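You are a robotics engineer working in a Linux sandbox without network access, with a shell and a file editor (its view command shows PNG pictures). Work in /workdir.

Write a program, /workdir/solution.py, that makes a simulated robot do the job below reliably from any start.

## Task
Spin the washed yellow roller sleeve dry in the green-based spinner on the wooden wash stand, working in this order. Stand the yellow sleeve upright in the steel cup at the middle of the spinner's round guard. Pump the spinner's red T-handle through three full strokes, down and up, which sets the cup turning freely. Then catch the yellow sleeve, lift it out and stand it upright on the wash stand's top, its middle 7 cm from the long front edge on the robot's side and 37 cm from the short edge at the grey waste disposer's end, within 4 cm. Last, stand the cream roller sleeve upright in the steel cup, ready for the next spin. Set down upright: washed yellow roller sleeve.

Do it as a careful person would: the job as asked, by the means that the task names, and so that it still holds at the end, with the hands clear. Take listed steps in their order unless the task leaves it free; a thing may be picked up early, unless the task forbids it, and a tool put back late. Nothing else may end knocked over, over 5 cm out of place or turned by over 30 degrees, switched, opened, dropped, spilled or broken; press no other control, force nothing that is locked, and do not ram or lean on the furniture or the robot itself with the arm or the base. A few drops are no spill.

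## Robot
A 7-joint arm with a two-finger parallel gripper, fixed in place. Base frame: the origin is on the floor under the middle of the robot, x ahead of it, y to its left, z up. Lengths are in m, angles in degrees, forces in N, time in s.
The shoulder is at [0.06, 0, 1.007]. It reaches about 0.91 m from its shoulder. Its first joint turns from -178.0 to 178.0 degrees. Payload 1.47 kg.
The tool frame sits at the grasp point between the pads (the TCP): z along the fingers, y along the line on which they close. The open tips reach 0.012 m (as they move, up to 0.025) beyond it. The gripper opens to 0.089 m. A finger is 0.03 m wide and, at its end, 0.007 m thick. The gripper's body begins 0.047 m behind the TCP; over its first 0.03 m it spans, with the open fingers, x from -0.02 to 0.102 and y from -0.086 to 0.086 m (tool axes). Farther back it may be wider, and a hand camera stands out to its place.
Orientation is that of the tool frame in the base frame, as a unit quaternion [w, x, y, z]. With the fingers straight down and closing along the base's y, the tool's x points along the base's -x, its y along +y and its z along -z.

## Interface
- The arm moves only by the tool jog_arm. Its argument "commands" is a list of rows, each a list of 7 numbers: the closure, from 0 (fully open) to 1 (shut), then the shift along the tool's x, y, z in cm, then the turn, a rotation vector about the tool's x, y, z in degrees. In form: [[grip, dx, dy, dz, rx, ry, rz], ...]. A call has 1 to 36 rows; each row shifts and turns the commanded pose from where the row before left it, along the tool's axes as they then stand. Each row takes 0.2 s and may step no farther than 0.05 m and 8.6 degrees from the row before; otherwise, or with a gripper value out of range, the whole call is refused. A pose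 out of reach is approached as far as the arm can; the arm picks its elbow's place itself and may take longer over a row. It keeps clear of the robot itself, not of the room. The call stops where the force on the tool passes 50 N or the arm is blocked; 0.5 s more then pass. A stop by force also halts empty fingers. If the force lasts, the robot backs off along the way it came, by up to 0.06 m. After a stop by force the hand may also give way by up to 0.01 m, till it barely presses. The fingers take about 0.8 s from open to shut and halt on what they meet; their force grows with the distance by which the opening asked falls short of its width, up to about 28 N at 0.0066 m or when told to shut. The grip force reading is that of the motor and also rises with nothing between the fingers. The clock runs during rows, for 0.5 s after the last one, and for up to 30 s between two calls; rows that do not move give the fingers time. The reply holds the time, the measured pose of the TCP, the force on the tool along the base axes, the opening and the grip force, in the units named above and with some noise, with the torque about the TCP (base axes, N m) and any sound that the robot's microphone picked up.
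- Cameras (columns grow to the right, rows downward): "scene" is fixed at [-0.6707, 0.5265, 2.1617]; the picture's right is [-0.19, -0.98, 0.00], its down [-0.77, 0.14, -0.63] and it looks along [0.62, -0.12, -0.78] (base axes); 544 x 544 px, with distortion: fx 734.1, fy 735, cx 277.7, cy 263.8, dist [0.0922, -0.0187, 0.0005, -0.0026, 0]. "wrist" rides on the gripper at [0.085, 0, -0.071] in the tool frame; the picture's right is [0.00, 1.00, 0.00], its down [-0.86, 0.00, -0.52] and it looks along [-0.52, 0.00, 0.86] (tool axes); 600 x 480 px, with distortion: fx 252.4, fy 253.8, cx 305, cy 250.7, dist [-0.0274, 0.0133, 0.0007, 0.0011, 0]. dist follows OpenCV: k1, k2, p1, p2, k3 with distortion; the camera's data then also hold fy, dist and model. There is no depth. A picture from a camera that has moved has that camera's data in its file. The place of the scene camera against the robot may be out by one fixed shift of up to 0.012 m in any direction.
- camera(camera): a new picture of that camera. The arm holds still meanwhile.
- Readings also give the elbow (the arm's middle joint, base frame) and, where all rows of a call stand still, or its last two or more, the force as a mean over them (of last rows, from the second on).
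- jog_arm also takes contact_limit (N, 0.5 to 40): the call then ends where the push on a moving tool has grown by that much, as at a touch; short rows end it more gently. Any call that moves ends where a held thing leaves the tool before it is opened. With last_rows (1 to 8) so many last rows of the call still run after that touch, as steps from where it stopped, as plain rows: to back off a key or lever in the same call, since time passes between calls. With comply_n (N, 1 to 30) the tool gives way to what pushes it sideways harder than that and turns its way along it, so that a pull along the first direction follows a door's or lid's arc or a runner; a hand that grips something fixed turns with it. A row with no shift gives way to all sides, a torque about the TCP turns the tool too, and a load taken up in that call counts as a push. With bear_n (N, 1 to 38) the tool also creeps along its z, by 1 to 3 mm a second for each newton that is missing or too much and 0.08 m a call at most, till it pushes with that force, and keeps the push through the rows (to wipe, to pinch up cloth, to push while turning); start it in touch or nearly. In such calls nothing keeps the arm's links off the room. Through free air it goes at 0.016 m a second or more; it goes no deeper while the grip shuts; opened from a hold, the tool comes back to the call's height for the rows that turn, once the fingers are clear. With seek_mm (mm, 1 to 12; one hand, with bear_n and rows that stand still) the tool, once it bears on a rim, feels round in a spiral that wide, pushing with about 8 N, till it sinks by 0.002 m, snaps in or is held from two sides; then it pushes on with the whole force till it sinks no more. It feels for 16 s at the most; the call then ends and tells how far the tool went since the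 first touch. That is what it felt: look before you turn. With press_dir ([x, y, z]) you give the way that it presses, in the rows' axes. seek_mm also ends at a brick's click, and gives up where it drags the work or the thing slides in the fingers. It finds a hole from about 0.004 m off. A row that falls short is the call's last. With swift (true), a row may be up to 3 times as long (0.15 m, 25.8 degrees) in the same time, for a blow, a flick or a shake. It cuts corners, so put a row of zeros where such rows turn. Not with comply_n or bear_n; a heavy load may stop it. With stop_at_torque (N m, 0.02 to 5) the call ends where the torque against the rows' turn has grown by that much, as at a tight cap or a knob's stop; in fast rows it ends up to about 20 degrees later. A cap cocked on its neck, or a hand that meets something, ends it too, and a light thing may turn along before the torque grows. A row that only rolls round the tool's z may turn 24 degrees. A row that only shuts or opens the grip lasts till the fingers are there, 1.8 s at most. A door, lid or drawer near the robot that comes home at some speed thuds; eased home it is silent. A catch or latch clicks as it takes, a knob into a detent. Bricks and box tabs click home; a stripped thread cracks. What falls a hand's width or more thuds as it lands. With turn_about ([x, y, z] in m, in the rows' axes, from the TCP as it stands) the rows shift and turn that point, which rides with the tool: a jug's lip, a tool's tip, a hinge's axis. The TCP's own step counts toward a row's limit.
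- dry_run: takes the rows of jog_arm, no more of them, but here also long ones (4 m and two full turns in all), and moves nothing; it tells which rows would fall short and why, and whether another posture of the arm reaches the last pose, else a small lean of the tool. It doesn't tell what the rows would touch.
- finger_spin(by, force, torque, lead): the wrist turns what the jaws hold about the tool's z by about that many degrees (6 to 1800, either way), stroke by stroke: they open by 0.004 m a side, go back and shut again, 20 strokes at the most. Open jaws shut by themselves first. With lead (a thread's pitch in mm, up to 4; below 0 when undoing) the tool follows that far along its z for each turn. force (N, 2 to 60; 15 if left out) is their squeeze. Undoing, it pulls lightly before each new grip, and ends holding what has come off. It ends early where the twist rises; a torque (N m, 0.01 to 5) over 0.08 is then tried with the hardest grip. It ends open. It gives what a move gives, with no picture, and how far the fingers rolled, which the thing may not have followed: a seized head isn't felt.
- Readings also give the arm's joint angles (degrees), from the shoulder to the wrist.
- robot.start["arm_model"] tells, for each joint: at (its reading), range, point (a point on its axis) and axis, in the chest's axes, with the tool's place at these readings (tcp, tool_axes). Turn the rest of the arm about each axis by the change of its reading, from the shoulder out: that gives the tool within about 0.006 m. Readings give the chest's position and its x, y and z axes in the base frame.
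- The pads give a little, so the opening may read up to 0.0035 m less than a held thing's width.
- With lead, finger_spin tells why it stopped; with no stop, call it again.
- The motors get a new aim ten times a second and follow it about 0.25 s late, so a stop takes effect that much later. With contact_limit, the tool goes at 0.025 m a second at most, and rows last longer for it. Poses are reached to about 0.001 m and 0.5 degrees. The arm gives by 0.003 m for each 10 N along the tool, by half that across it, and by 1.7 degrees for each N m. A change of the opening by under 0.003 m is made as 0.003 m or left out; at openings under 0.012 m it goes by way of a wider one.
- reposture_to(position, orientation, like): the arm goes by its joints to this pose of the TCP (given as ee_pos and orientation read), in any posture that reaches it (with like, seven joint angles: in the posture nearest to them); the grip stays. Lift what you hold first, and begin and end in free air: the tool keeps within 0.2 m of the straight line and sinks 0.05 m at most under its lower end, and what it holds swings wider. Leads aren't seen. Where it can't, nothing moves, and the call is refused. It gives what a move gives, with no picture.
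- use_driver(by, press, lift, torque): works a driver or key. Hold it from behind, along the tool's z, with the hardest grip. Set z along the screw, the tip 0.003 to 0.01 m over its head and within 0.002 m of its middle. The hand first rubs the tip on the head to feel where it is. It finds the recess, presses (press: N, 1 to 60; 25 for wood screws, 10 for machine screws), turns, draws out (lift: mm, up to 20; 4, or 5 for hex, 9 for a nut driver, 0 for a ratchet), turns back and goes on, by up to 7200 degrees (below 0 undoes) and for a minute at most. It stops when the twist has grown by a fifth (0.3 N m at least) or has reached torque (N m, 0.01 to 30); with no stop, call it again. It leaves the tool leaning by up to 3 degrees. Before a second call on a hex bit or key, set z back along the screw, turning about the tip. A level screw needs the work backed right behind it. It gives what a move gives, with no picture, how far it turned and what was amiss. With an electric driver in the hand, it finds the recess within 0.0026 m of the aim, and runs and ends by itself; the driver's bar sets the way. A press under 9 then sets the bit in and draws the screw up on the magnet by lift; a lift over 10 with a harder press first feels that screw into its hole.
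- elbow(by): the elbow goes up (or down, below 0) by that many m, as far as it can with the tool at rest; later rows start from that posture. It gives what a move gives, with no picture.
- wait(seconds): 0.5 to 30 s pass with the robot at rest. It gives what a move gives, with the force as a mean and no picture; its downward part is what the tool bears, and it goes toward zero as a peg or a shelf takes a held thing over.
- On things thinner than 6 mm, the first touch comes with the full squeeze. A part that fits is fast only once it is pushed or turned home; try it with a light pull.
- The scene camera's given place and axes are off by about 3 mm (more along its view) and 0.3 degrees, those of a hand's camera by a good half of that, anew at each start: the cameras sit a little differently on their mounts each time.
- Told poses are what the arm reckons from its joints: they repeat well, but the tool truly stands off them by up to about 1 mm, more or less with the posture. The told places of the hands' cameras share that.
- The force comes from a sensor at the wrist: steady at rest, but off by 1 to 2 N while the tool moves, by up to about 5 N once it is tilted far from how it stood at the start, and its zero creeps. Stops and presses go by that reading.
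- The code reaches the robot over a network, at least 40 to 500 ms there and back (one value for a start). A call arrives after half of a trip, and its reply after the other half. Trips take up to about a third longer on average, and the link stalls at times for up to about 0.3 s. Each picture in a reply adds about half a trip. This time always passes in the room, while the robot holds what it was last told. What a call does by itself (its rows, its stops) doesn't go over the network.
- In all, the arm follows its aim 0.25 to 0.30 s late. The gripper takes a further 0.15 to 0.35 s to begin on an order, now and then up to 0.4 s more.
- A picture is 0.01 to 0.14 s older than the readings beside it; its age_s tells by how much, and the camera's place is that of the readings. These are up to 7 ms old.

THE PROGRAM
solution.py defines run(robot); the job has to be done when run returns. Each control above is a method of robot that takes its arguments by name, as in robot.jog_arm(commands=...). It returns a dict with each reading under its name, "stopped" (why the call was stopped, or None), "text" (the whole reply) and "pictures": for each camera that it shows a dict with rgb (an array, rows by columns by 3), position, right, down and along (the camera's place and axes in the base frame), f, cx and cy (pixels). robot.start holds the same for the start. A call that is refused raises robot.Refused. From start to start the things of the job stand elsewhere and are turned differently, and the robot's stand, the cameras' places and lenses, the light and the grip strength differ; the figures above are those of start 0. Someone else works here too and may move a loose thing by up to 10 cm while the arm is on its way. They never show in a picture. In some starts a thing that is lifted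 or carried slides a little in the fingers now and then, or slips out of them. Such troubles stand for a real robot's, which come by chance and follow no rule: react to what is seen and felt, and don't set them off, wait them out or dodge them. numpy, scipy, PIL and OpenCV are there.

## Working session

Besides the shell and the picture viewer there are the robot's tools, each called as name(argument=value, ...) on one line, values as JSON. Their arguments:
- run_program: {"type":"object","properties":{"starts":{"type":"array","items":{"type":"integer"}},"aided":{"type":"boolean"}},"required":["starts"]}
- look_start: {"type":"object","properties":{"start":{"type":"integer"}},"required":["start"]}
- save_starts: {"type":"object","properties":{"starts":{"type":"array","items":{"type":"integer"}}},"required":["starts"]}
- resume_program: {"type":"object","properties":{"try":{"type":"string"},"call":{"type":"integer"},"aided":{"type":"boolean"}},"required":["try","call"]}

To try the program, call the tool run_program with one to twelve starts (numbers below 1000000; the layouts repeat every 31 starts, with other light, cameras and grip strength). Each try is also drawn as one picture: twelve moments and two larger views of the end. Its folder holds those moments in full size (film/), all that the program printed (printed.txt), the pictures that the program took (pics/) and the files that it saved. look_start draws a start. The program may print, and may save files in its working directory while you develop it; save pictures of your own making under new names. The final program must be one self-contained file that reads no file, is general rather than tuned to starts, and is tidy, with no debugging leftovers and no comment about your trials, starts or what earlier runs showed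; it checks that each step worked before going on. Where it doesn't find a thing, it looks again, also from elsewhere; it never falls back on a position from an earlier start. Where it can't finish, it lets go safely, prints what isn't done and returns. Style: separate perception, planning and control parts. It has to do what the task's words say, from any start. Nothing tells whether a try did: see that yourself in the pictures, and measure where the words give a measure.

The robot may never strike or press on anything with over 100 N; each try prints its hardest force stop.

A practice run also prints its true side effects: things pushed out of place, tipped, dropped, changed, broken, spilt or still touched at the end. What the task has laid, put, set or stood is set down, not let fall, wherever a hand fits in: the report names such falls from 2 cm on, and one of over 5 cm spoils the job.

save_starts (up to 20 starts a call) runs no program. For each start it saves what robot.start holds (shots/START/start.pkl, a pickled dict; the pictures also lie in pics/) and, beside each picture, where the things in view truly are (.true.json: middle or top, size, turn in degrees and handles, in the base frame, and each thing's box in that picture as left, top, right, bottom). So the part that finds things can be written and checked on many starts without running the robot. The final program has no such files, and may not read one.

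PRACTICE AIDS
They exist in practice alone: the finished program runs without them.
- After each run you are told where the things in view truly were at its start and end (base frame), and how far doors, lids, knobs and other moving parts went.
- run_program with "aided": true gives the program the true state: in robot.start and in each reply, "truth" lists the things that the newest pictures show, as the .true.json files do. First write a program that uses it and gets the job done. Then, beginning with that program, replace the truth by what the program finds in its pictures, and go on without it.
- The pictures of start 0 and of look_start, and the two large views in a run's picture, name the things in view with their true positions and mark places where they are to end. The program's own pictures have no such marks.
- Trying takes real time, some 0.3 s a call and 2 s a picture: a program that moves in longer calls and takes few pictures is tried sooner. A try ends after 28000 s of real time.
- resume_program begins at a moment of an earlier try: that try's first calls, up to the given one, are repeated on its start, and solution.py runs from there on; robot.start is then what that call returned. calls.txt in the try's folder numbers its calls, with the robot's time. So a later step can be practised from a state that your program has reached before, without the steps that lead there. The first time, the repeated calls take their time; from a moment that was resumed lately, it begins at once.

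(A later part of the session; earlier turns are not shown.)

```bash
cd /workdir; ls dev dev/src; cat dev/build.sh; wc -l dev/src/*
```

```text
dev:
aided1.py
aided2.py
an1.py
armviz.py
build.sh
cal_f.py
cal_h.py
cal_h2.py
cal_h3.py
cal_s.py
cal_s2.py
cal_v.py
col.py
common.py
e1.py
e2.py
e3.py
e4.py
exp_base.py
hand.py
kin.py
m_scene_0.png
m_scene_12.png
m_scene_24.png
m_wrist_0.png
m_wrist_12.png
m_wrist_24.png
mk.sh
mont.py
o.png
o1.png
o1.txt
o2.txt
pbase.py
pics.py
plan0.py
recs.py
rect.py
slog.py
src
study.py
t1.py
t2.py
t3.py
tab.py
tcoarse.py
tcol.py
tper.py
tper2.py
tplan.py
tplan2.py
tplan3.py
tplan4.py
tri.py
wire.py
z1.py
z2.py
z3.py
z4.py
z5.py

dev/src:
a_head.py
b1_picture.py
b2_fit.py
b3_models.py
c_plan.py
d_control.py
e_job.py
#!/bin/sh
# build.sh [dev]: concatenates the parts; with "dev" the logging wrapper is appended
cd /workdir/dev
cat src/a_head.py src/b1_picture.py src/b2_fit.py src/b3_models.py src/c_plan.py src/d_control.py src/e_job.py > full.py
if [ "$1" = dev ]; then cat full.py devlog.py $2 > ../solution.py; else grep -v 'self\.info = ' full.py > ../solution.py; fi
  107 dev/src/a_head.py
   93 dev/src/b1_picture.py
   76 dev/src/b2_fit.py
  214 dev/src/b3_models.py
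  453 dev/src/c_plan.py
   76 dev/src/d_control.py
  345 dev/src/e_job.py
 1364 total
```

```bash
cd /workdir/dev/src; cat a_head.py b1_picture.py b2_fit.py
```

```text
"""Spin the yellow roller sleeve dry, stand it on the wash stand and load the cream one.

Lengths are in m and poses are 4 x 4 matrices. Unless a name says otherwise they are in
the wash stand's frame: its origin is on the floor under the middle of the top, x points
to the waste disposer's end, y to the wall and z up.
"""
from contextlib import suppress
from typing import NamedTuple, Optional

import cv2
import numpy as np
from scipy.ndimage import gaussian_filter1d
from scipy.spatial.transform import Rotation

# ======================================================================================
# Measures of the things, and geometry
# ======================================================================================

TOP_Z = 0.9
TOP_HALF = np.array([0.4, 0.2])
GOAL = np.array([TOP_HALF[0] - 0.37, 0.07 - TOP_HALF[1]])

BASE_X, BASE_Y, BASE_Z = (-0.345, -0.065), (-0.125, 0.085), 0.94
CUP = np.array([-0.25, -0.02])
CUP_FLOOR_Z, CUP_RIM_Z = 0.952, 1.022
GUARD_RADIUS, GUARD_WALL, GUARD_Z = 0.0915, 0.004, 1.0385
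HANDLE = np.array([-0.1, -0.02, 1.1295])
HANDLE_RADIUS, HANDLE_HALF, STROKE = 0.0125, 0.0403, 0.08
BARREL_RADIUS = 0.013
DISPOSER = np.array([0.24, -0.02])
SLEEVE_RADIUS = {"yellow": 0.03, "cream": 0.0294}
SLEEVE_BORE, SLEEVE_HEIGHT, SLEEVE_BEVEL = 0.0188, 0.228, 0.002
IN_CUP, AT_GOAL = np.append(CUP, CUP_FLOOR_Z), np.append(GOAL, TOP_Z)

OPEN_GAP, FINGER_REACH, FINGER_THICKNESS = 0.089, 0.025, 0.007


class Unfinished(Exception):
    """A step of the job cannot be done."""


class Setback(Unfinished):
    """An attempt has failed, but another one may work."""


class NoWay(Setback):
    """No clear way for the arm was found."""


class Lost(Setback):
    """The sleeve is no longer in the fingers."""


def in_cup(foot):
    return foot[2] > BASE_Z


def pose(axes, place):
    """Poses from axes (..., 3, 3) and places (..., 3)."""
    shape = np.broadcast_shapes(np.shape(axes)[:-2], np.shape(place)[:-1])
    result = np.zeros(shape + (4, 4))
    result[..., :3, :3], result[..., :3, 3], result[..., 3, 3] = axes, place, 1
    return result


def turn(vector):
    """Rotation matrices from rotation vectors (..., 3)."""
    vector = np.asarray(vector, float)
    return Rotation.from_rotvec(vector.reshape(-1, 3)).as_matrix().reshape(vector.shape + (3,))


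def turn_between(a, b):
    """Rotation vectors, in the axes of poses a, that turn a into b."""
    relative = np.swapaxes(a[..., :3, :3], -1, -2) @ b[..., :3, :3]
    return Rotation.from_matrix(relative.reshape(-1, 3, 3)).as_rotvec().reshape(relative.shape[:-1])


def blend(a, b, share):
    """The poses a share of the straight way from a to b."""
    share = np.asarray(share, float)[..., None]
    return pose(a[..., :3, :3] @ turn(turn_between(a, b) * share),
                a[..., :3, 3] + (b[..., :3, 3] - a[..., :3, 3]) * share)


def shifted(poses, by):
    return pose(poses[..., :3, :3], poses[..., :3, 3] + by)


def carry(frame, points):
    """Points given in a frame, in that frame's parent."""
    return points @ frame[:3, :3].T + frame[:3, 3]


def vectors(x, y, z):
    return np.stack(np.broadcast_arrays(x, y, z), -1).astype(float)


def arc(middle, radius, first=0.0, last=2 * np.pi, pieces=24):
    """Points (..., pieces + 1, 3) on level circles about middles (..., 3)."""
    angles = np.linspace(first, last, pieces + 1, axis=-1)
    return np.asarray(middle)[..., None, :] + vectors(radius * np.cos(angles), radius * np.sin(angles), 0)


def floor_frame(x, y, yaw):
    return pose(turn([0, 0, yaw]), [x, y, 0])


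# ======================================================================================
# Perception
# ======================================================================================

def ramp(values, low, high):
    return np.clip((values - low) / (high - low), 0, 1)


def sample(image, pixels):
    """Bilinear samples of an image at pixels (..., 2)."""
    flat = np.asarray(pixels, np.float32).reshape(-1, 2)
    padded = np.resize(flat, (-(-len(flat) // 256), 256, 2))
    values = cv2.remap(image, padded, None, cv2.INTER_LINEAR, borderMode=cv2.BORDER_REPLICATE)
    return values.reshape((-1,) + image.shape[2:])[:len(flat)].reshape(pixels.shape[:-1] + image.shape[2:])


class Picture:
    """A picture and its colours, with the told poses (base frame) of its camera and of the tool."""

    def __init__(self, shot, tool):
        self.tool = tool
        self.camera = pose(np.array([shot["right"], shot["down"], shot["along"]]).T, shot["position"])
        self.focal, self.centre = np.array([shot["f"], shot["fy"]]), np.array([shot["cx"], shot["cy"]])
        self.lens = shot["dist"]
        self.rgb = shot["rgb"].astype(np.float32)
        self.size = np.array(self.rgb.shape[1::-1])
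        self.logs = np.log(cv2.GaussianBlur(self.rgb, (0, 0), 1.0) + 4)
        warm, sallow = self.logs[..., 0] - self.logs[..., 1], self.logs[..., 1] - self.logs[..., 2]
        lit = ramp(self.logs.max(2), 3.0, 3.5)
        self.colours = {
            "red": lit * ramp(warm, 0.62, 0.85),
            "green": lit * ramp(sallow / 2 - warm, 0.17, 0.28) * ramp(warm, 0.08, 0),
            "blue": lit * ramp(warm + sallow, 0.12, -0.02) * ramp(self.logs[..., 1], 5.2, 4.8),
            "yellow": lit * ramp(sallow - warm, 0.22, 0.38) * ramp(warm, -0.02, 0.06)}

    def project(self, points, camera=None):
        """The pixels of points, and which of them are in the picture, for a pose of its camera."""
        camera = self.camera if camera is None else camera
        x, y, z = np.moveaxis((points - camera[:3, 3]) @ camera[:3, :3], -1, 0)
        ahead = np.hypot(x, y) < 1.8 * z
        x, y = np.where(ahead, x, 0) / np.maximum(z, 1e-3), np.where(ahead, y, 0) / np.maximum(z, 1e-3)
        k1, k2, p1, p2, k3 = self.lens
        square = x * x + y * y
        gain = 1 + square * (k1 + square * (k2 + square * k3)) + 2 * (p1 * y + p2 * x)
        pixels = np.stack([x * gain + p2 * square, y * gain + p1 * square], -1) * self.focal + self.centre
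        return pixels, ahead & ((pixels > 2) & (pixels < self.size - 3)).all(-1)


def grid(xs, ys):
    return np.stack(np.meshgrid(xs, ys), -1).reshape(-1, 2)


# Coloured patches that are fixed to the stand: colour, height, weight and points.
LANDMARKS = [
    ("green", 0.93, 1.5, np.array([p for p in grid(np.linspace(-0.335, -0.075, 11), np.linspace(-0.115, 0.075, 8))
                                   if np.linalg.norm(p - CUP) > GUARD_RADIUS])),
    ("red", HANDLE[2], 1.0, grid([HANDLE[0]], HANDLE[1] + np.linspace(-0.04, 0.04, 7))),
    ("red", 1.415, 0.3, np.array([[-0.09, -0.06]])),                        # the heater's switch
    ("red", 1.163, 0.3, np.array([[0.205, -0.06]])),                        # the disposer's button
    ("blue", 1.1, 0.7, DISPOSER + grid(np.linspace(-0.06, 0.06, 4), np.linspace(-0.06, 0.06, 4))),
    ("blue", 1.385, 0.5, grid(np.linspace(-0.325, -0.075, 10), [-0.056]))]   # the heater's panel


def find_stand(pictures, random):
    """The stand's rough frame from the colours in the pictures, and how well they fit (0 to 1)."""
    cell, reach = 0.005, 1.25
    line = np.arange(-reach, reach, cell)
    plans = []
    for colour, height, _, _ in LANDMARKS:
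        total = count = 0
        for picture in pictures:
            pixels, inside = picture.project(vectors(line[None], line[:, None], height))
            total, count = total + sample(picture.colours[colour], pixels) * inside, count + inside
        plans.append((total / np.maximum(count, 1) ** 0.5).astype(np.float32))

    # A guess is the handle's place and the stand's turn; the robot stands before the front edge.
    robot, yaw = grid(np.arange(-0.5, 0.5, 0.025), np.arange(-0.85, -0.3, 0.025)), np.arange(0, 2 * np.pi, 0.09)
    handles = np.einsum("aij,nj->ani", turn(vectors(0, 0, yaw))[:, :2, :2], HANDLE[:2] - robot)
    guesses = np.column_stack([handles.reshape(-1, 2), np.repeat(yaw, len(robot))])
    for blur in (0.02, 0.014, 0.01, 0.007, 0.005, 0.005):
        cos, sin = np.cos(guesses[:, 2:]), np.sin(guesses[:, 2:])
        scores = 0
        for plan, (_, _, weight, points) in zip(plans, LANDMARKS):
            x, y = (points - HANDLE[:2]).T
            places = np.stack([cos * x - sin * y, sin * x + cos * y], -1) + guesses[:, None, :2]
            blurred = cv2.GaussianBlur(plan, (0, 0), blur / cell)
            scores = scores + weight * np.sqrt(sample(blurred, (places + reach) / cell).mean(1))
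        best = guesses[np.argsort(-scores)[:300]]
        guesses = np.vstack([best, np.repeat(best, 20, 0) + random.normal(0, [blur, blur, 3 * blur], (6000, 3))])
    frame = floor_frame(*best[0]) @ floor_frame(*-HANDLE[:2], 0)
    return frame, scores.max() / sum(weight for _, _, weight, _ in LANDMARKS)


class Line(NamedTuple):
    """A line that is expected in a picture, and how it looks there.

    An "edge" parts any two colours, a "ridge" is a thin bright line, and the other looks
    name the shade on the right of the line as one goes along it.
    """
    picture: Picture
    pixels: np.ndarray
    visible: np.ndarray
    look: str

    def pieces(self):
        """The middles, spans and unit normals of its straight pieces, and which can be seen."""
        spans = np.diff(self.pixels, axis=-2)
        normals = spans[..., ::-1] * [-1, 1] / (np.linalg.norm(spans, axis=-1, keepdims=True) + 1e-9)
        return self.pixels[..., 1:, :] - spans / 2, spans, normals, self.visible[..., 1:] & self.visible[..., :-1]

    def support(self, width=1.5):
        """For each piece, how clearly (0 to 1) the colour changes across it rather than along it."""
        middles, _, normals, visible = self.pieces()
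        across, along = (np.linalg.norm((sample(self.picture.logs, middles + width * way)
                                         - sample(self.picture.logs, middles - width * way)) @ CONTRASTS, axis=-1)
                         for way in (normals, normals[..., ::-1] * [1, -1]))
        return visible * np.maximum(across - 2 * along, 0) / (across + 0.08)

    def peaks(self, reach):
        """For each piece, the offsets along its normal of what looks like it, and their strengths."""
        middles, spans, normals, visible = self.pieces()
        offsets = np.arange(-reach - 3, reach + 3.1, 0.5)
        spots = (middles[:, None, None] + normals[:, None, None] * offsets[:, None, None]
                 + spans[:, None, None] * np.linspace(-0.4, 0.4, 5)[:, None])
        profiles = sample(self.picture.rgb, spots).mean(2)
        profiles /= profiles[:, abs(offsets) < 4].mean((1, 2), keepdims=True) + 8
        if self.look == "ridge":
            answers = -gaussian_filter1d(profiles.mean(2), 2.4, 1, order=2) * 9
        else:
            steps = gaussian_filter1d(profiles, 1.4, 1, order=1) * 5
            answers = (np.linalg.norm(steps @ CONTRASTS, axis=2) if self.look == "edge"
                       else steps @ SHADES[self.look])
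        before, at, after = answers[:, 4:-6], answers[:, 5:-5], answers[:, 6:-4]
        is_peak = (at > before) & (at >= after) & (at > 0) & visible[:, None]
        shifts = 0.25 * (after - before) / np.maximum(2 * at - before - after, 1e-9)
        return offsets[5:-5] + np.where(is_peak, shifts, 0), np.where(is_peak, at ** 2 / (at ** 2 + 0.1 ** 2), 0)


CONTRASTS = np.array([[0.33, 1.2, 0], [0.33, -1.2, 1], [0.33, 0, -1]])
SHADES = {"dark": np.array([-0.33, -0.33, -0.33]), "red": np.array([1, -0.7, -0.3]), "green": np.array([-1, 2, -1])}


def fit(model, spreads, slack):
    """The changes, within about their spreads, that lay a model's lines on the pictures.

    The model gives the lines for such changes; they begin up to slack pixels off. Also
    returned is, for each line, how many of its pieces are visible and how many were found.
    """
    changes = np.zeros(len(spreads))
    for blur in np.geomspace(slack / 2, 0.6, 5):
        lines = model(changes)
        middles, _, normals, _ = (np.concatenate(part) for part in zip(*(line.pieces() for line in lines)))
        offsets, strengths = (np.concatenate(part) for part in zip(*(line.peaks(2 * blur + 2) for line in lines)))
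        effects = np.column_stack([
            ((np.concatenate([line.pieces()[0] for line in model(changes + nudge)]) - middles) * normals).sum(1)
            for nudge in np.diag(spreads) / 100]) * 100
        step = np.zeros(len(spreads))
        for _ in range(8):
            odds = strengths * np.exp(-0.5 * ((offsets - (effects @ step)[:, None]) / blur) ** 2)
            trust = odds / (odds.sum(1, keepdims=True) + 0.15)
            found = trust.sum(1)
            step = np.linalg.solve(effects.T @ (effects * found[:, None]) + 2 * np.eye(len(step)),
                                   effects.T @ (trust * offsets).sum(1) - 2 * changes / spreads)
        changes = changes + step * spreads
    ends = np.cumsum([len(line.pixels) - 1 for line in lines])[:-1]
    return changes, np.array([(line.pieces()[3].sum(), (part > 0.5).sum())
                              for line, part in zip(lines, np.split(found, ends))])
```

```bash
cd /workdir/dev/src; cat b3_models.py
```

```text
def tangents(eye, radius):
    """The angles round an upright axis at which an eye sees the two sides of a cylinder."""
    bearing = np.arctan2(eye[..., 1], eye[..., 0])
    half = np.arccos(np.minimum(radius / np.hypot(eye[..., 0], eye[..., 1]), 1))
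    return bearing - half, bearing + half


def sight(picture, camera, points, posts):
    """The pixels of points, and which are hidden neither by the open hand nor by posts (top, radius)."""
    pixels, visible = picture.project(points, camera)
    side, down = np.moveaxis((pixels - picture.centre) / picture.focal, -1, 0)
    finger = (down > 0.12) & (abs(side) > 0.33) & (abs(side) < 0.42 + 0.9 * down)
    visible = visible & ~finger & (down < 0.62)
    rays = points - camera[:3, 3]
    for top, radius in posts:
        to_top = top - camera[:3, 3]
        slope = np.where(abs(rays[..., 2]) < 1e-6, 1e-6, rays[..., 2])
        level = np.clip(to_top[2] / slope, 0, 1)
        first, last = np.where(slope < 0, level, 0), np.where(slope < 0, 1, level)
        nearest = np.clip(rays[..., :2] @ to_top[:2] / (rays[..., :2] ** 2).sum(-1), first, last)
        miss = np.linalg.norm(nearest[..., None] * rays[..., :2] - to_top[:2], axis=-1)
        visible &= (first >= last) | (miss > radius)
    return pixels, visible


# The straight edges of an open finger that the hand's camera sees: two ends (tool frame) and pieces.
FINGER_EDGES = [((0.015, 0.0528, -0.024), (0.015, 0.0528, -0.005), 8),
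                ((0.015, 0.05185, 0), (0.015, 0.05185, 0.011), 5),
                ((0.015, 0.0508, 0.01176), (0.015, 0.0464, 0.01176), 3),
                ((0.012, 0.0444, 0.012), (-0.012, 0.0444, 0.012), 6),
                ((-0.0146, 0.0444, 0.008), (-0.0146, 0.0444, -0.019), 9)]


def finger_lines(picture, mount):
    edges = [np.linspace(first, last, pieces + 1) for first, last, pieces in FINGER_EDGES]
    return [Line(picture, *picture.project(points, mount), "dark")
            for edge in edges for points in (edge * [1, -1, 1], edge[::-1])]


def handle_outline(eye):
    """The outline of the raised handle, clockwise as the eye sees it."""
    frame = pose(np.array([[0, 1, 0], [0, 0, 1], [1, 0, 0]]), HANDLE)
    eye = carry(np.linalg.inv(frame), eye)
    first, last = tangents(eye, HANDLE_RADIUS)
    back = arc([0, 0, HANDLE_HALF], HANDLE_RADIUS, first + 2 * np.pi * (eye[2] > HANDLE_HALF), last, 4)
    front = arc([0, 0, -HANDLE_HALF], HANDLE_RADIUS, last - 2 * np.pi * (eye[2] < -HANDLE_HALF), first, 4)
    return carry(frame, np.vstack([back[:-1], np.linspace(back[-1], front[0], 9)[:-1],
                                   front[:-1], np.linspace(front[-1], back[0], 9)]))


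def stand_lines(picture, camera, posts):
    """The guard's rim, the handle, the guard's foot and the top's front edge."""
    eye, foot = camera[:3, 3], np.append(CUP, BASE_Z)
    outlines = [(arc([*CUP, GUARD_Z], GUARD_RADIUS - GUARD_WALL / 2, pieces=48), "ridge"),
                (handle_outline(eye), "red"),
                (arc(foot, GUARD_RADIUS, *tangents(eye - foot, GUARD_RADIUS), 16), "green"),
                (vectors(np.linspace(-0.39, 0.39, 31), -TOP_HALF[1], TOP_Z), "edge")]
    return [Line(picture, *sight(picture, camera, points, posts), look) for points, look in outlines]


def sleeve_lines(picture, camera, feet, radius, posts, pieces=20):
    """The outlines of upright sleeves with these feet (..., 3)."""
    eye = camera[:3, 3]
    first, last = tangents(eye - feet, radius)
    tops = feet + [0, 0, SLEEVE_HEIGHT - SLEEVE_BEVEL]
    low, high = arc(feet, radius, first, last, pieces // 2), arc(tops, radius, first, last, pieces // 2)
    outlines = [np.linspace(low[..., k, :], high[..., k, :], pieces + 1, axis=-2) for k in (0, -1)] + [low, high]
    if eye[2] > tops[..., 2].max() + 0.03:
        outlines += [arc(tops, radius, last, first + 2 * np.pi, pieces // 2),
                     arc(tops + [0, 0, SLEEVE_BEVEL / 2], SLEEVE_BORE, pieces=pieces * 3 // 4)]
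    return [Line(picture, *sight(picture, camera, points, posts), "edge") for points in outlines]


def free_places(step, room):
    """Places on the top that keep some room from the spinner and the disposer."""
    places = grid(np.arange(-0.39, 0.39, step), np.arange(-0.192, 0.13, step))
    from_base = np.abs(places - [np.mean(BASE_X), np.mean(BASE_Y)]) - [np.ptp(BASE_X) / 2, np.ptp(BASE_Y) / 2]
    return places[(from_base.max(1) > room) & (np.linalg.norm(places - DISPOSER, axis=1) > 0.07 + room)]


GUARD_POST = (np.append(CUP, GUARD_Z), GUARD_RADIUS)


class Scene:
    """What the pictures tell: the stand's frame, the camera's mount and the sleeves' feet."""

    def __init__(self, first_picture):
        self.told_mount = self.mount = np.linalg.inv(first_picture.tool) @ first_picture.camera
        self.stand = None
        self.feet = {}

    def camera(self, picture):
        return np.linalg.inv(self.stand) @ picture.tool @ self.mount

    def posts(self, but=None):
        return [(foot + [0, 0, SLEEVE_HEIGHT + 0.002], 0.032) for name, foot in self.feet.items() if name != but]

    def fit_stand(self, pictures):
        """Refines the stand's frame and the camera's mount; tells whether the spinner is seen there."""
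        def frames(changes):
            return (self.stand @ floor_frame(*(CUP + changes[6:8]), changes[8]) @ floor_frame(*-CUP, 0),
                    self.told_mount @ pose(turn(changes[3:6]), changes[:3]))

        def model(changes):
            stand, mount = frames(changes)
            return ([line for picture in pictures
                     for line in stand_lines(picture, np.linalg.inv(stand) @ picture.tool @ mount, self.posts())]
                    + [line for picture in pictures for line in finger_lines(picture, mount)])

        changes, counts = fit(model, np.array([0.002] * 3 + [0.003] * 3 + [0.02, 0.02, 0.06]), 18)
        visible, found = counts[:4 * len(pictures)].reshape(-1, 4, 2).sum(0)[:2].T
        self.info = (visible, found)
        if (found < np.maximum(0.5 * visible, [20, 12])).any():
            return False
        self.stand, self.mount = frames(changes)
        return True

    def handle_is_up(self, picture):
        camera = self.camera(picture)

        def model(rise):
            outline = handle_outline(camera[:3, 3] - [0, 0, *rise]) + [0, 0, *rise]
            return [Line(picture, *picture.project(outline, camera), "red")]

        rise, ((visible, found),) = fit(model, np.array([0.004]), 14)
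        self.info = (rise, visible, found)
        return rise[0] > -0.004 and found > max(0.4 * visible, 5)

    def lines(self, name, picture, feet, pieces=20):
        return sleeve_lines(picture, self.camera(picture), feet, SLEEVE_RADIUS[name],
                            self.posts(but=name) + [GUARD_POST], pieces)

    def colour_share(self, name, picture, feet):
        """How much of what is seen of sleeves at these feet has the named sleeve's colour.

        From high up the top is judged, because the sides lose their colour at a glancing view.
        """
        camera, radius = self.camera(picture), SLEEVE_RADIUS[name]
        rise = camera[:3, 3] - feet - [0, 0, SLEEVE_HEIGHT]
        top = arc(feet + [0, 0, SLEEVE_HEIGHT], (radius + SLEEVE_BORE) / 2, pieces=12)
        side = arc(feet, radius, *tangents(rise, 0), 2)[..., 1:2, :] + vectors(0, 0, np.linspace(0.1, 0.2, 13))
        steep = rise[..., 2] > 0.5 * np.linalg.norm(rise, axis=-1)
        pixels, visible = sight(picture, camera, np.where(steep[..., None, None], top, side),
                                self.posts(but=name) + [GUARD_POST])
        yellow = ((sample(picture.colours["yellow"], pixels) * visible).sum(-1) + 0.25) / (visible.sum(-1) + 0.5)
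        return yellow if name == "yellow" else 1 - yellow

    def fit_sleeve(self, name, picture, foot, slack=12):
        """A refined foot, and how much of the sleeve's outline and colour is found there (0 to 1)."""
        changes, counts = fit(lambda shift: self.lines(name, picture, foot + [*shift, 0]), np.full(2, 0.008), slack)
        foot = foot + [*changes, 0]
        visible, found = counts.sum(0)
        return foot, found / max(visible, 20) * min(2 * self.colour_share(name, picture, foot), 1)

    def search_sleeve(self, name, picture):
        """Searches the top and the cup for a standing sleeve; tells whether it is found."""
        feet = np.vstack([vectors(*free_places(0.004, 0.02).T, TOP_Z),
                          IN_CUP + vectors(*grid(*[(-0.002, 0, 0.002)] * 2).T, 0)])
        lines = self.lines(name, picture, feet, 12)
        support = sum(line.support().sum(1) for line in lines)
        visible = sum(line.pieces()[3].sum(1) for line in lines)
        scores = support / (visible + 20) * (0.2 + self.colour_share(name, picture, feet))
        foot, share = self.fit_sleeve(name, picture, feet[np.argmax(scores)], 6)
        self.info = (scores.max(), scores[np.linalg.norm(feet - foot, axis=1) > 0.03].max(), share)
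        if share > 0.62:
            self.feet[name] = foot
        return share > 0.62


class HeldSleeve:
    """Follows a sleeve in the fingers by its mottled nap. Its poses are in the tool frame."""
    STEP, SQUASH = 0.0005, 0.76
    SLIDES, TWIST, TILTS = (-0.04, 0.014), 0.007, np.radians(np.arange(-9, 9.1, 0.5))

    def __init__(self, picture, mount, gripped):
        self.mount, self.gripped = mount, gripped
        self.grip_height = np.linalg.inv(gripped)[2, 3]
        self.pose, self.slide = gripped, 0.0
        self.pattern = self.unwrap(self.grain(picture), picture, gripped, (0, 0), 0)

    @staticmethod
    def grain(picture):
        brightness = np.log(picture.rgb.sum(2) + 12)
        return cv2.GaussianBlur(brightness, (0, 0), 1.3) - cv2.GaussianBlur(brightness, (0, 0), 4.5)

    def unwrap(self, grain, picture, sleeve, longer, wider):
        """A patch of the sleeve's near side as a flat image, without its lengthwise streaks."""
        radius, half = SLEEVE_RADIUS["yellow"], 0.016 + wider
        angles = np.arange(-half, half + 1e-6, self.STEP) / radius
        heights = self.grip_height + np.arange(longer[0] - 0.085, longer[1] - 0.015 + 1e-6, self.STEP)
        points = vectors(self.SQUASH * radius * np.sin(angles), -radius * np.cos(angles), heights[:, None])
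        pixels, inside = picture.project(carry(sleeve, points), self.mount)
        patch = sample(grain, pixels)
        patch = (patch - cv2.blur(patch, (1, 41))) * inside
        return patch / np.sqrt(cv2.blur(patch * patch, (21, 21)) + 1e-6)

    def moved(self, tilt, slide):
        """The sleeve's pose after it has tilted about the pads and slid up between them."""
        return (self.gripped @ pose(turn([tilt, 0, 0]), [0, 0, self.grip_height])
                @ pose(np.eye(3), [0, 0, slide - self.grip_height]))

    def follow(self, picture):
        """Updates the pose from a new picture; returns how well the nap matches there (0 to 1)."""
        grain = self.grain(picture)
        matches = np.array([cv2.matchTemplate(self.unwrap(grain, picture, self.moved(tilt, 0), self.SLIDES, self.TWIST),
                                              self.pattern, cv2.TM_CCORR_NORMED).max(1) for tilt in self.TILTS])
        if matches.max() > 0.22:
            weights = np.maximum(matches - 0.9 * matches.max(), 0)
            weights /= weights.sum()
            self.slide = self.SLIDES[0] + self.STEP * weights.sum(0) @ np.arange(weights.shape[1])
            self.pose = self.moved(weights.sum(1) @ self.TILTS, self.slide)
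        return matches.max()
```

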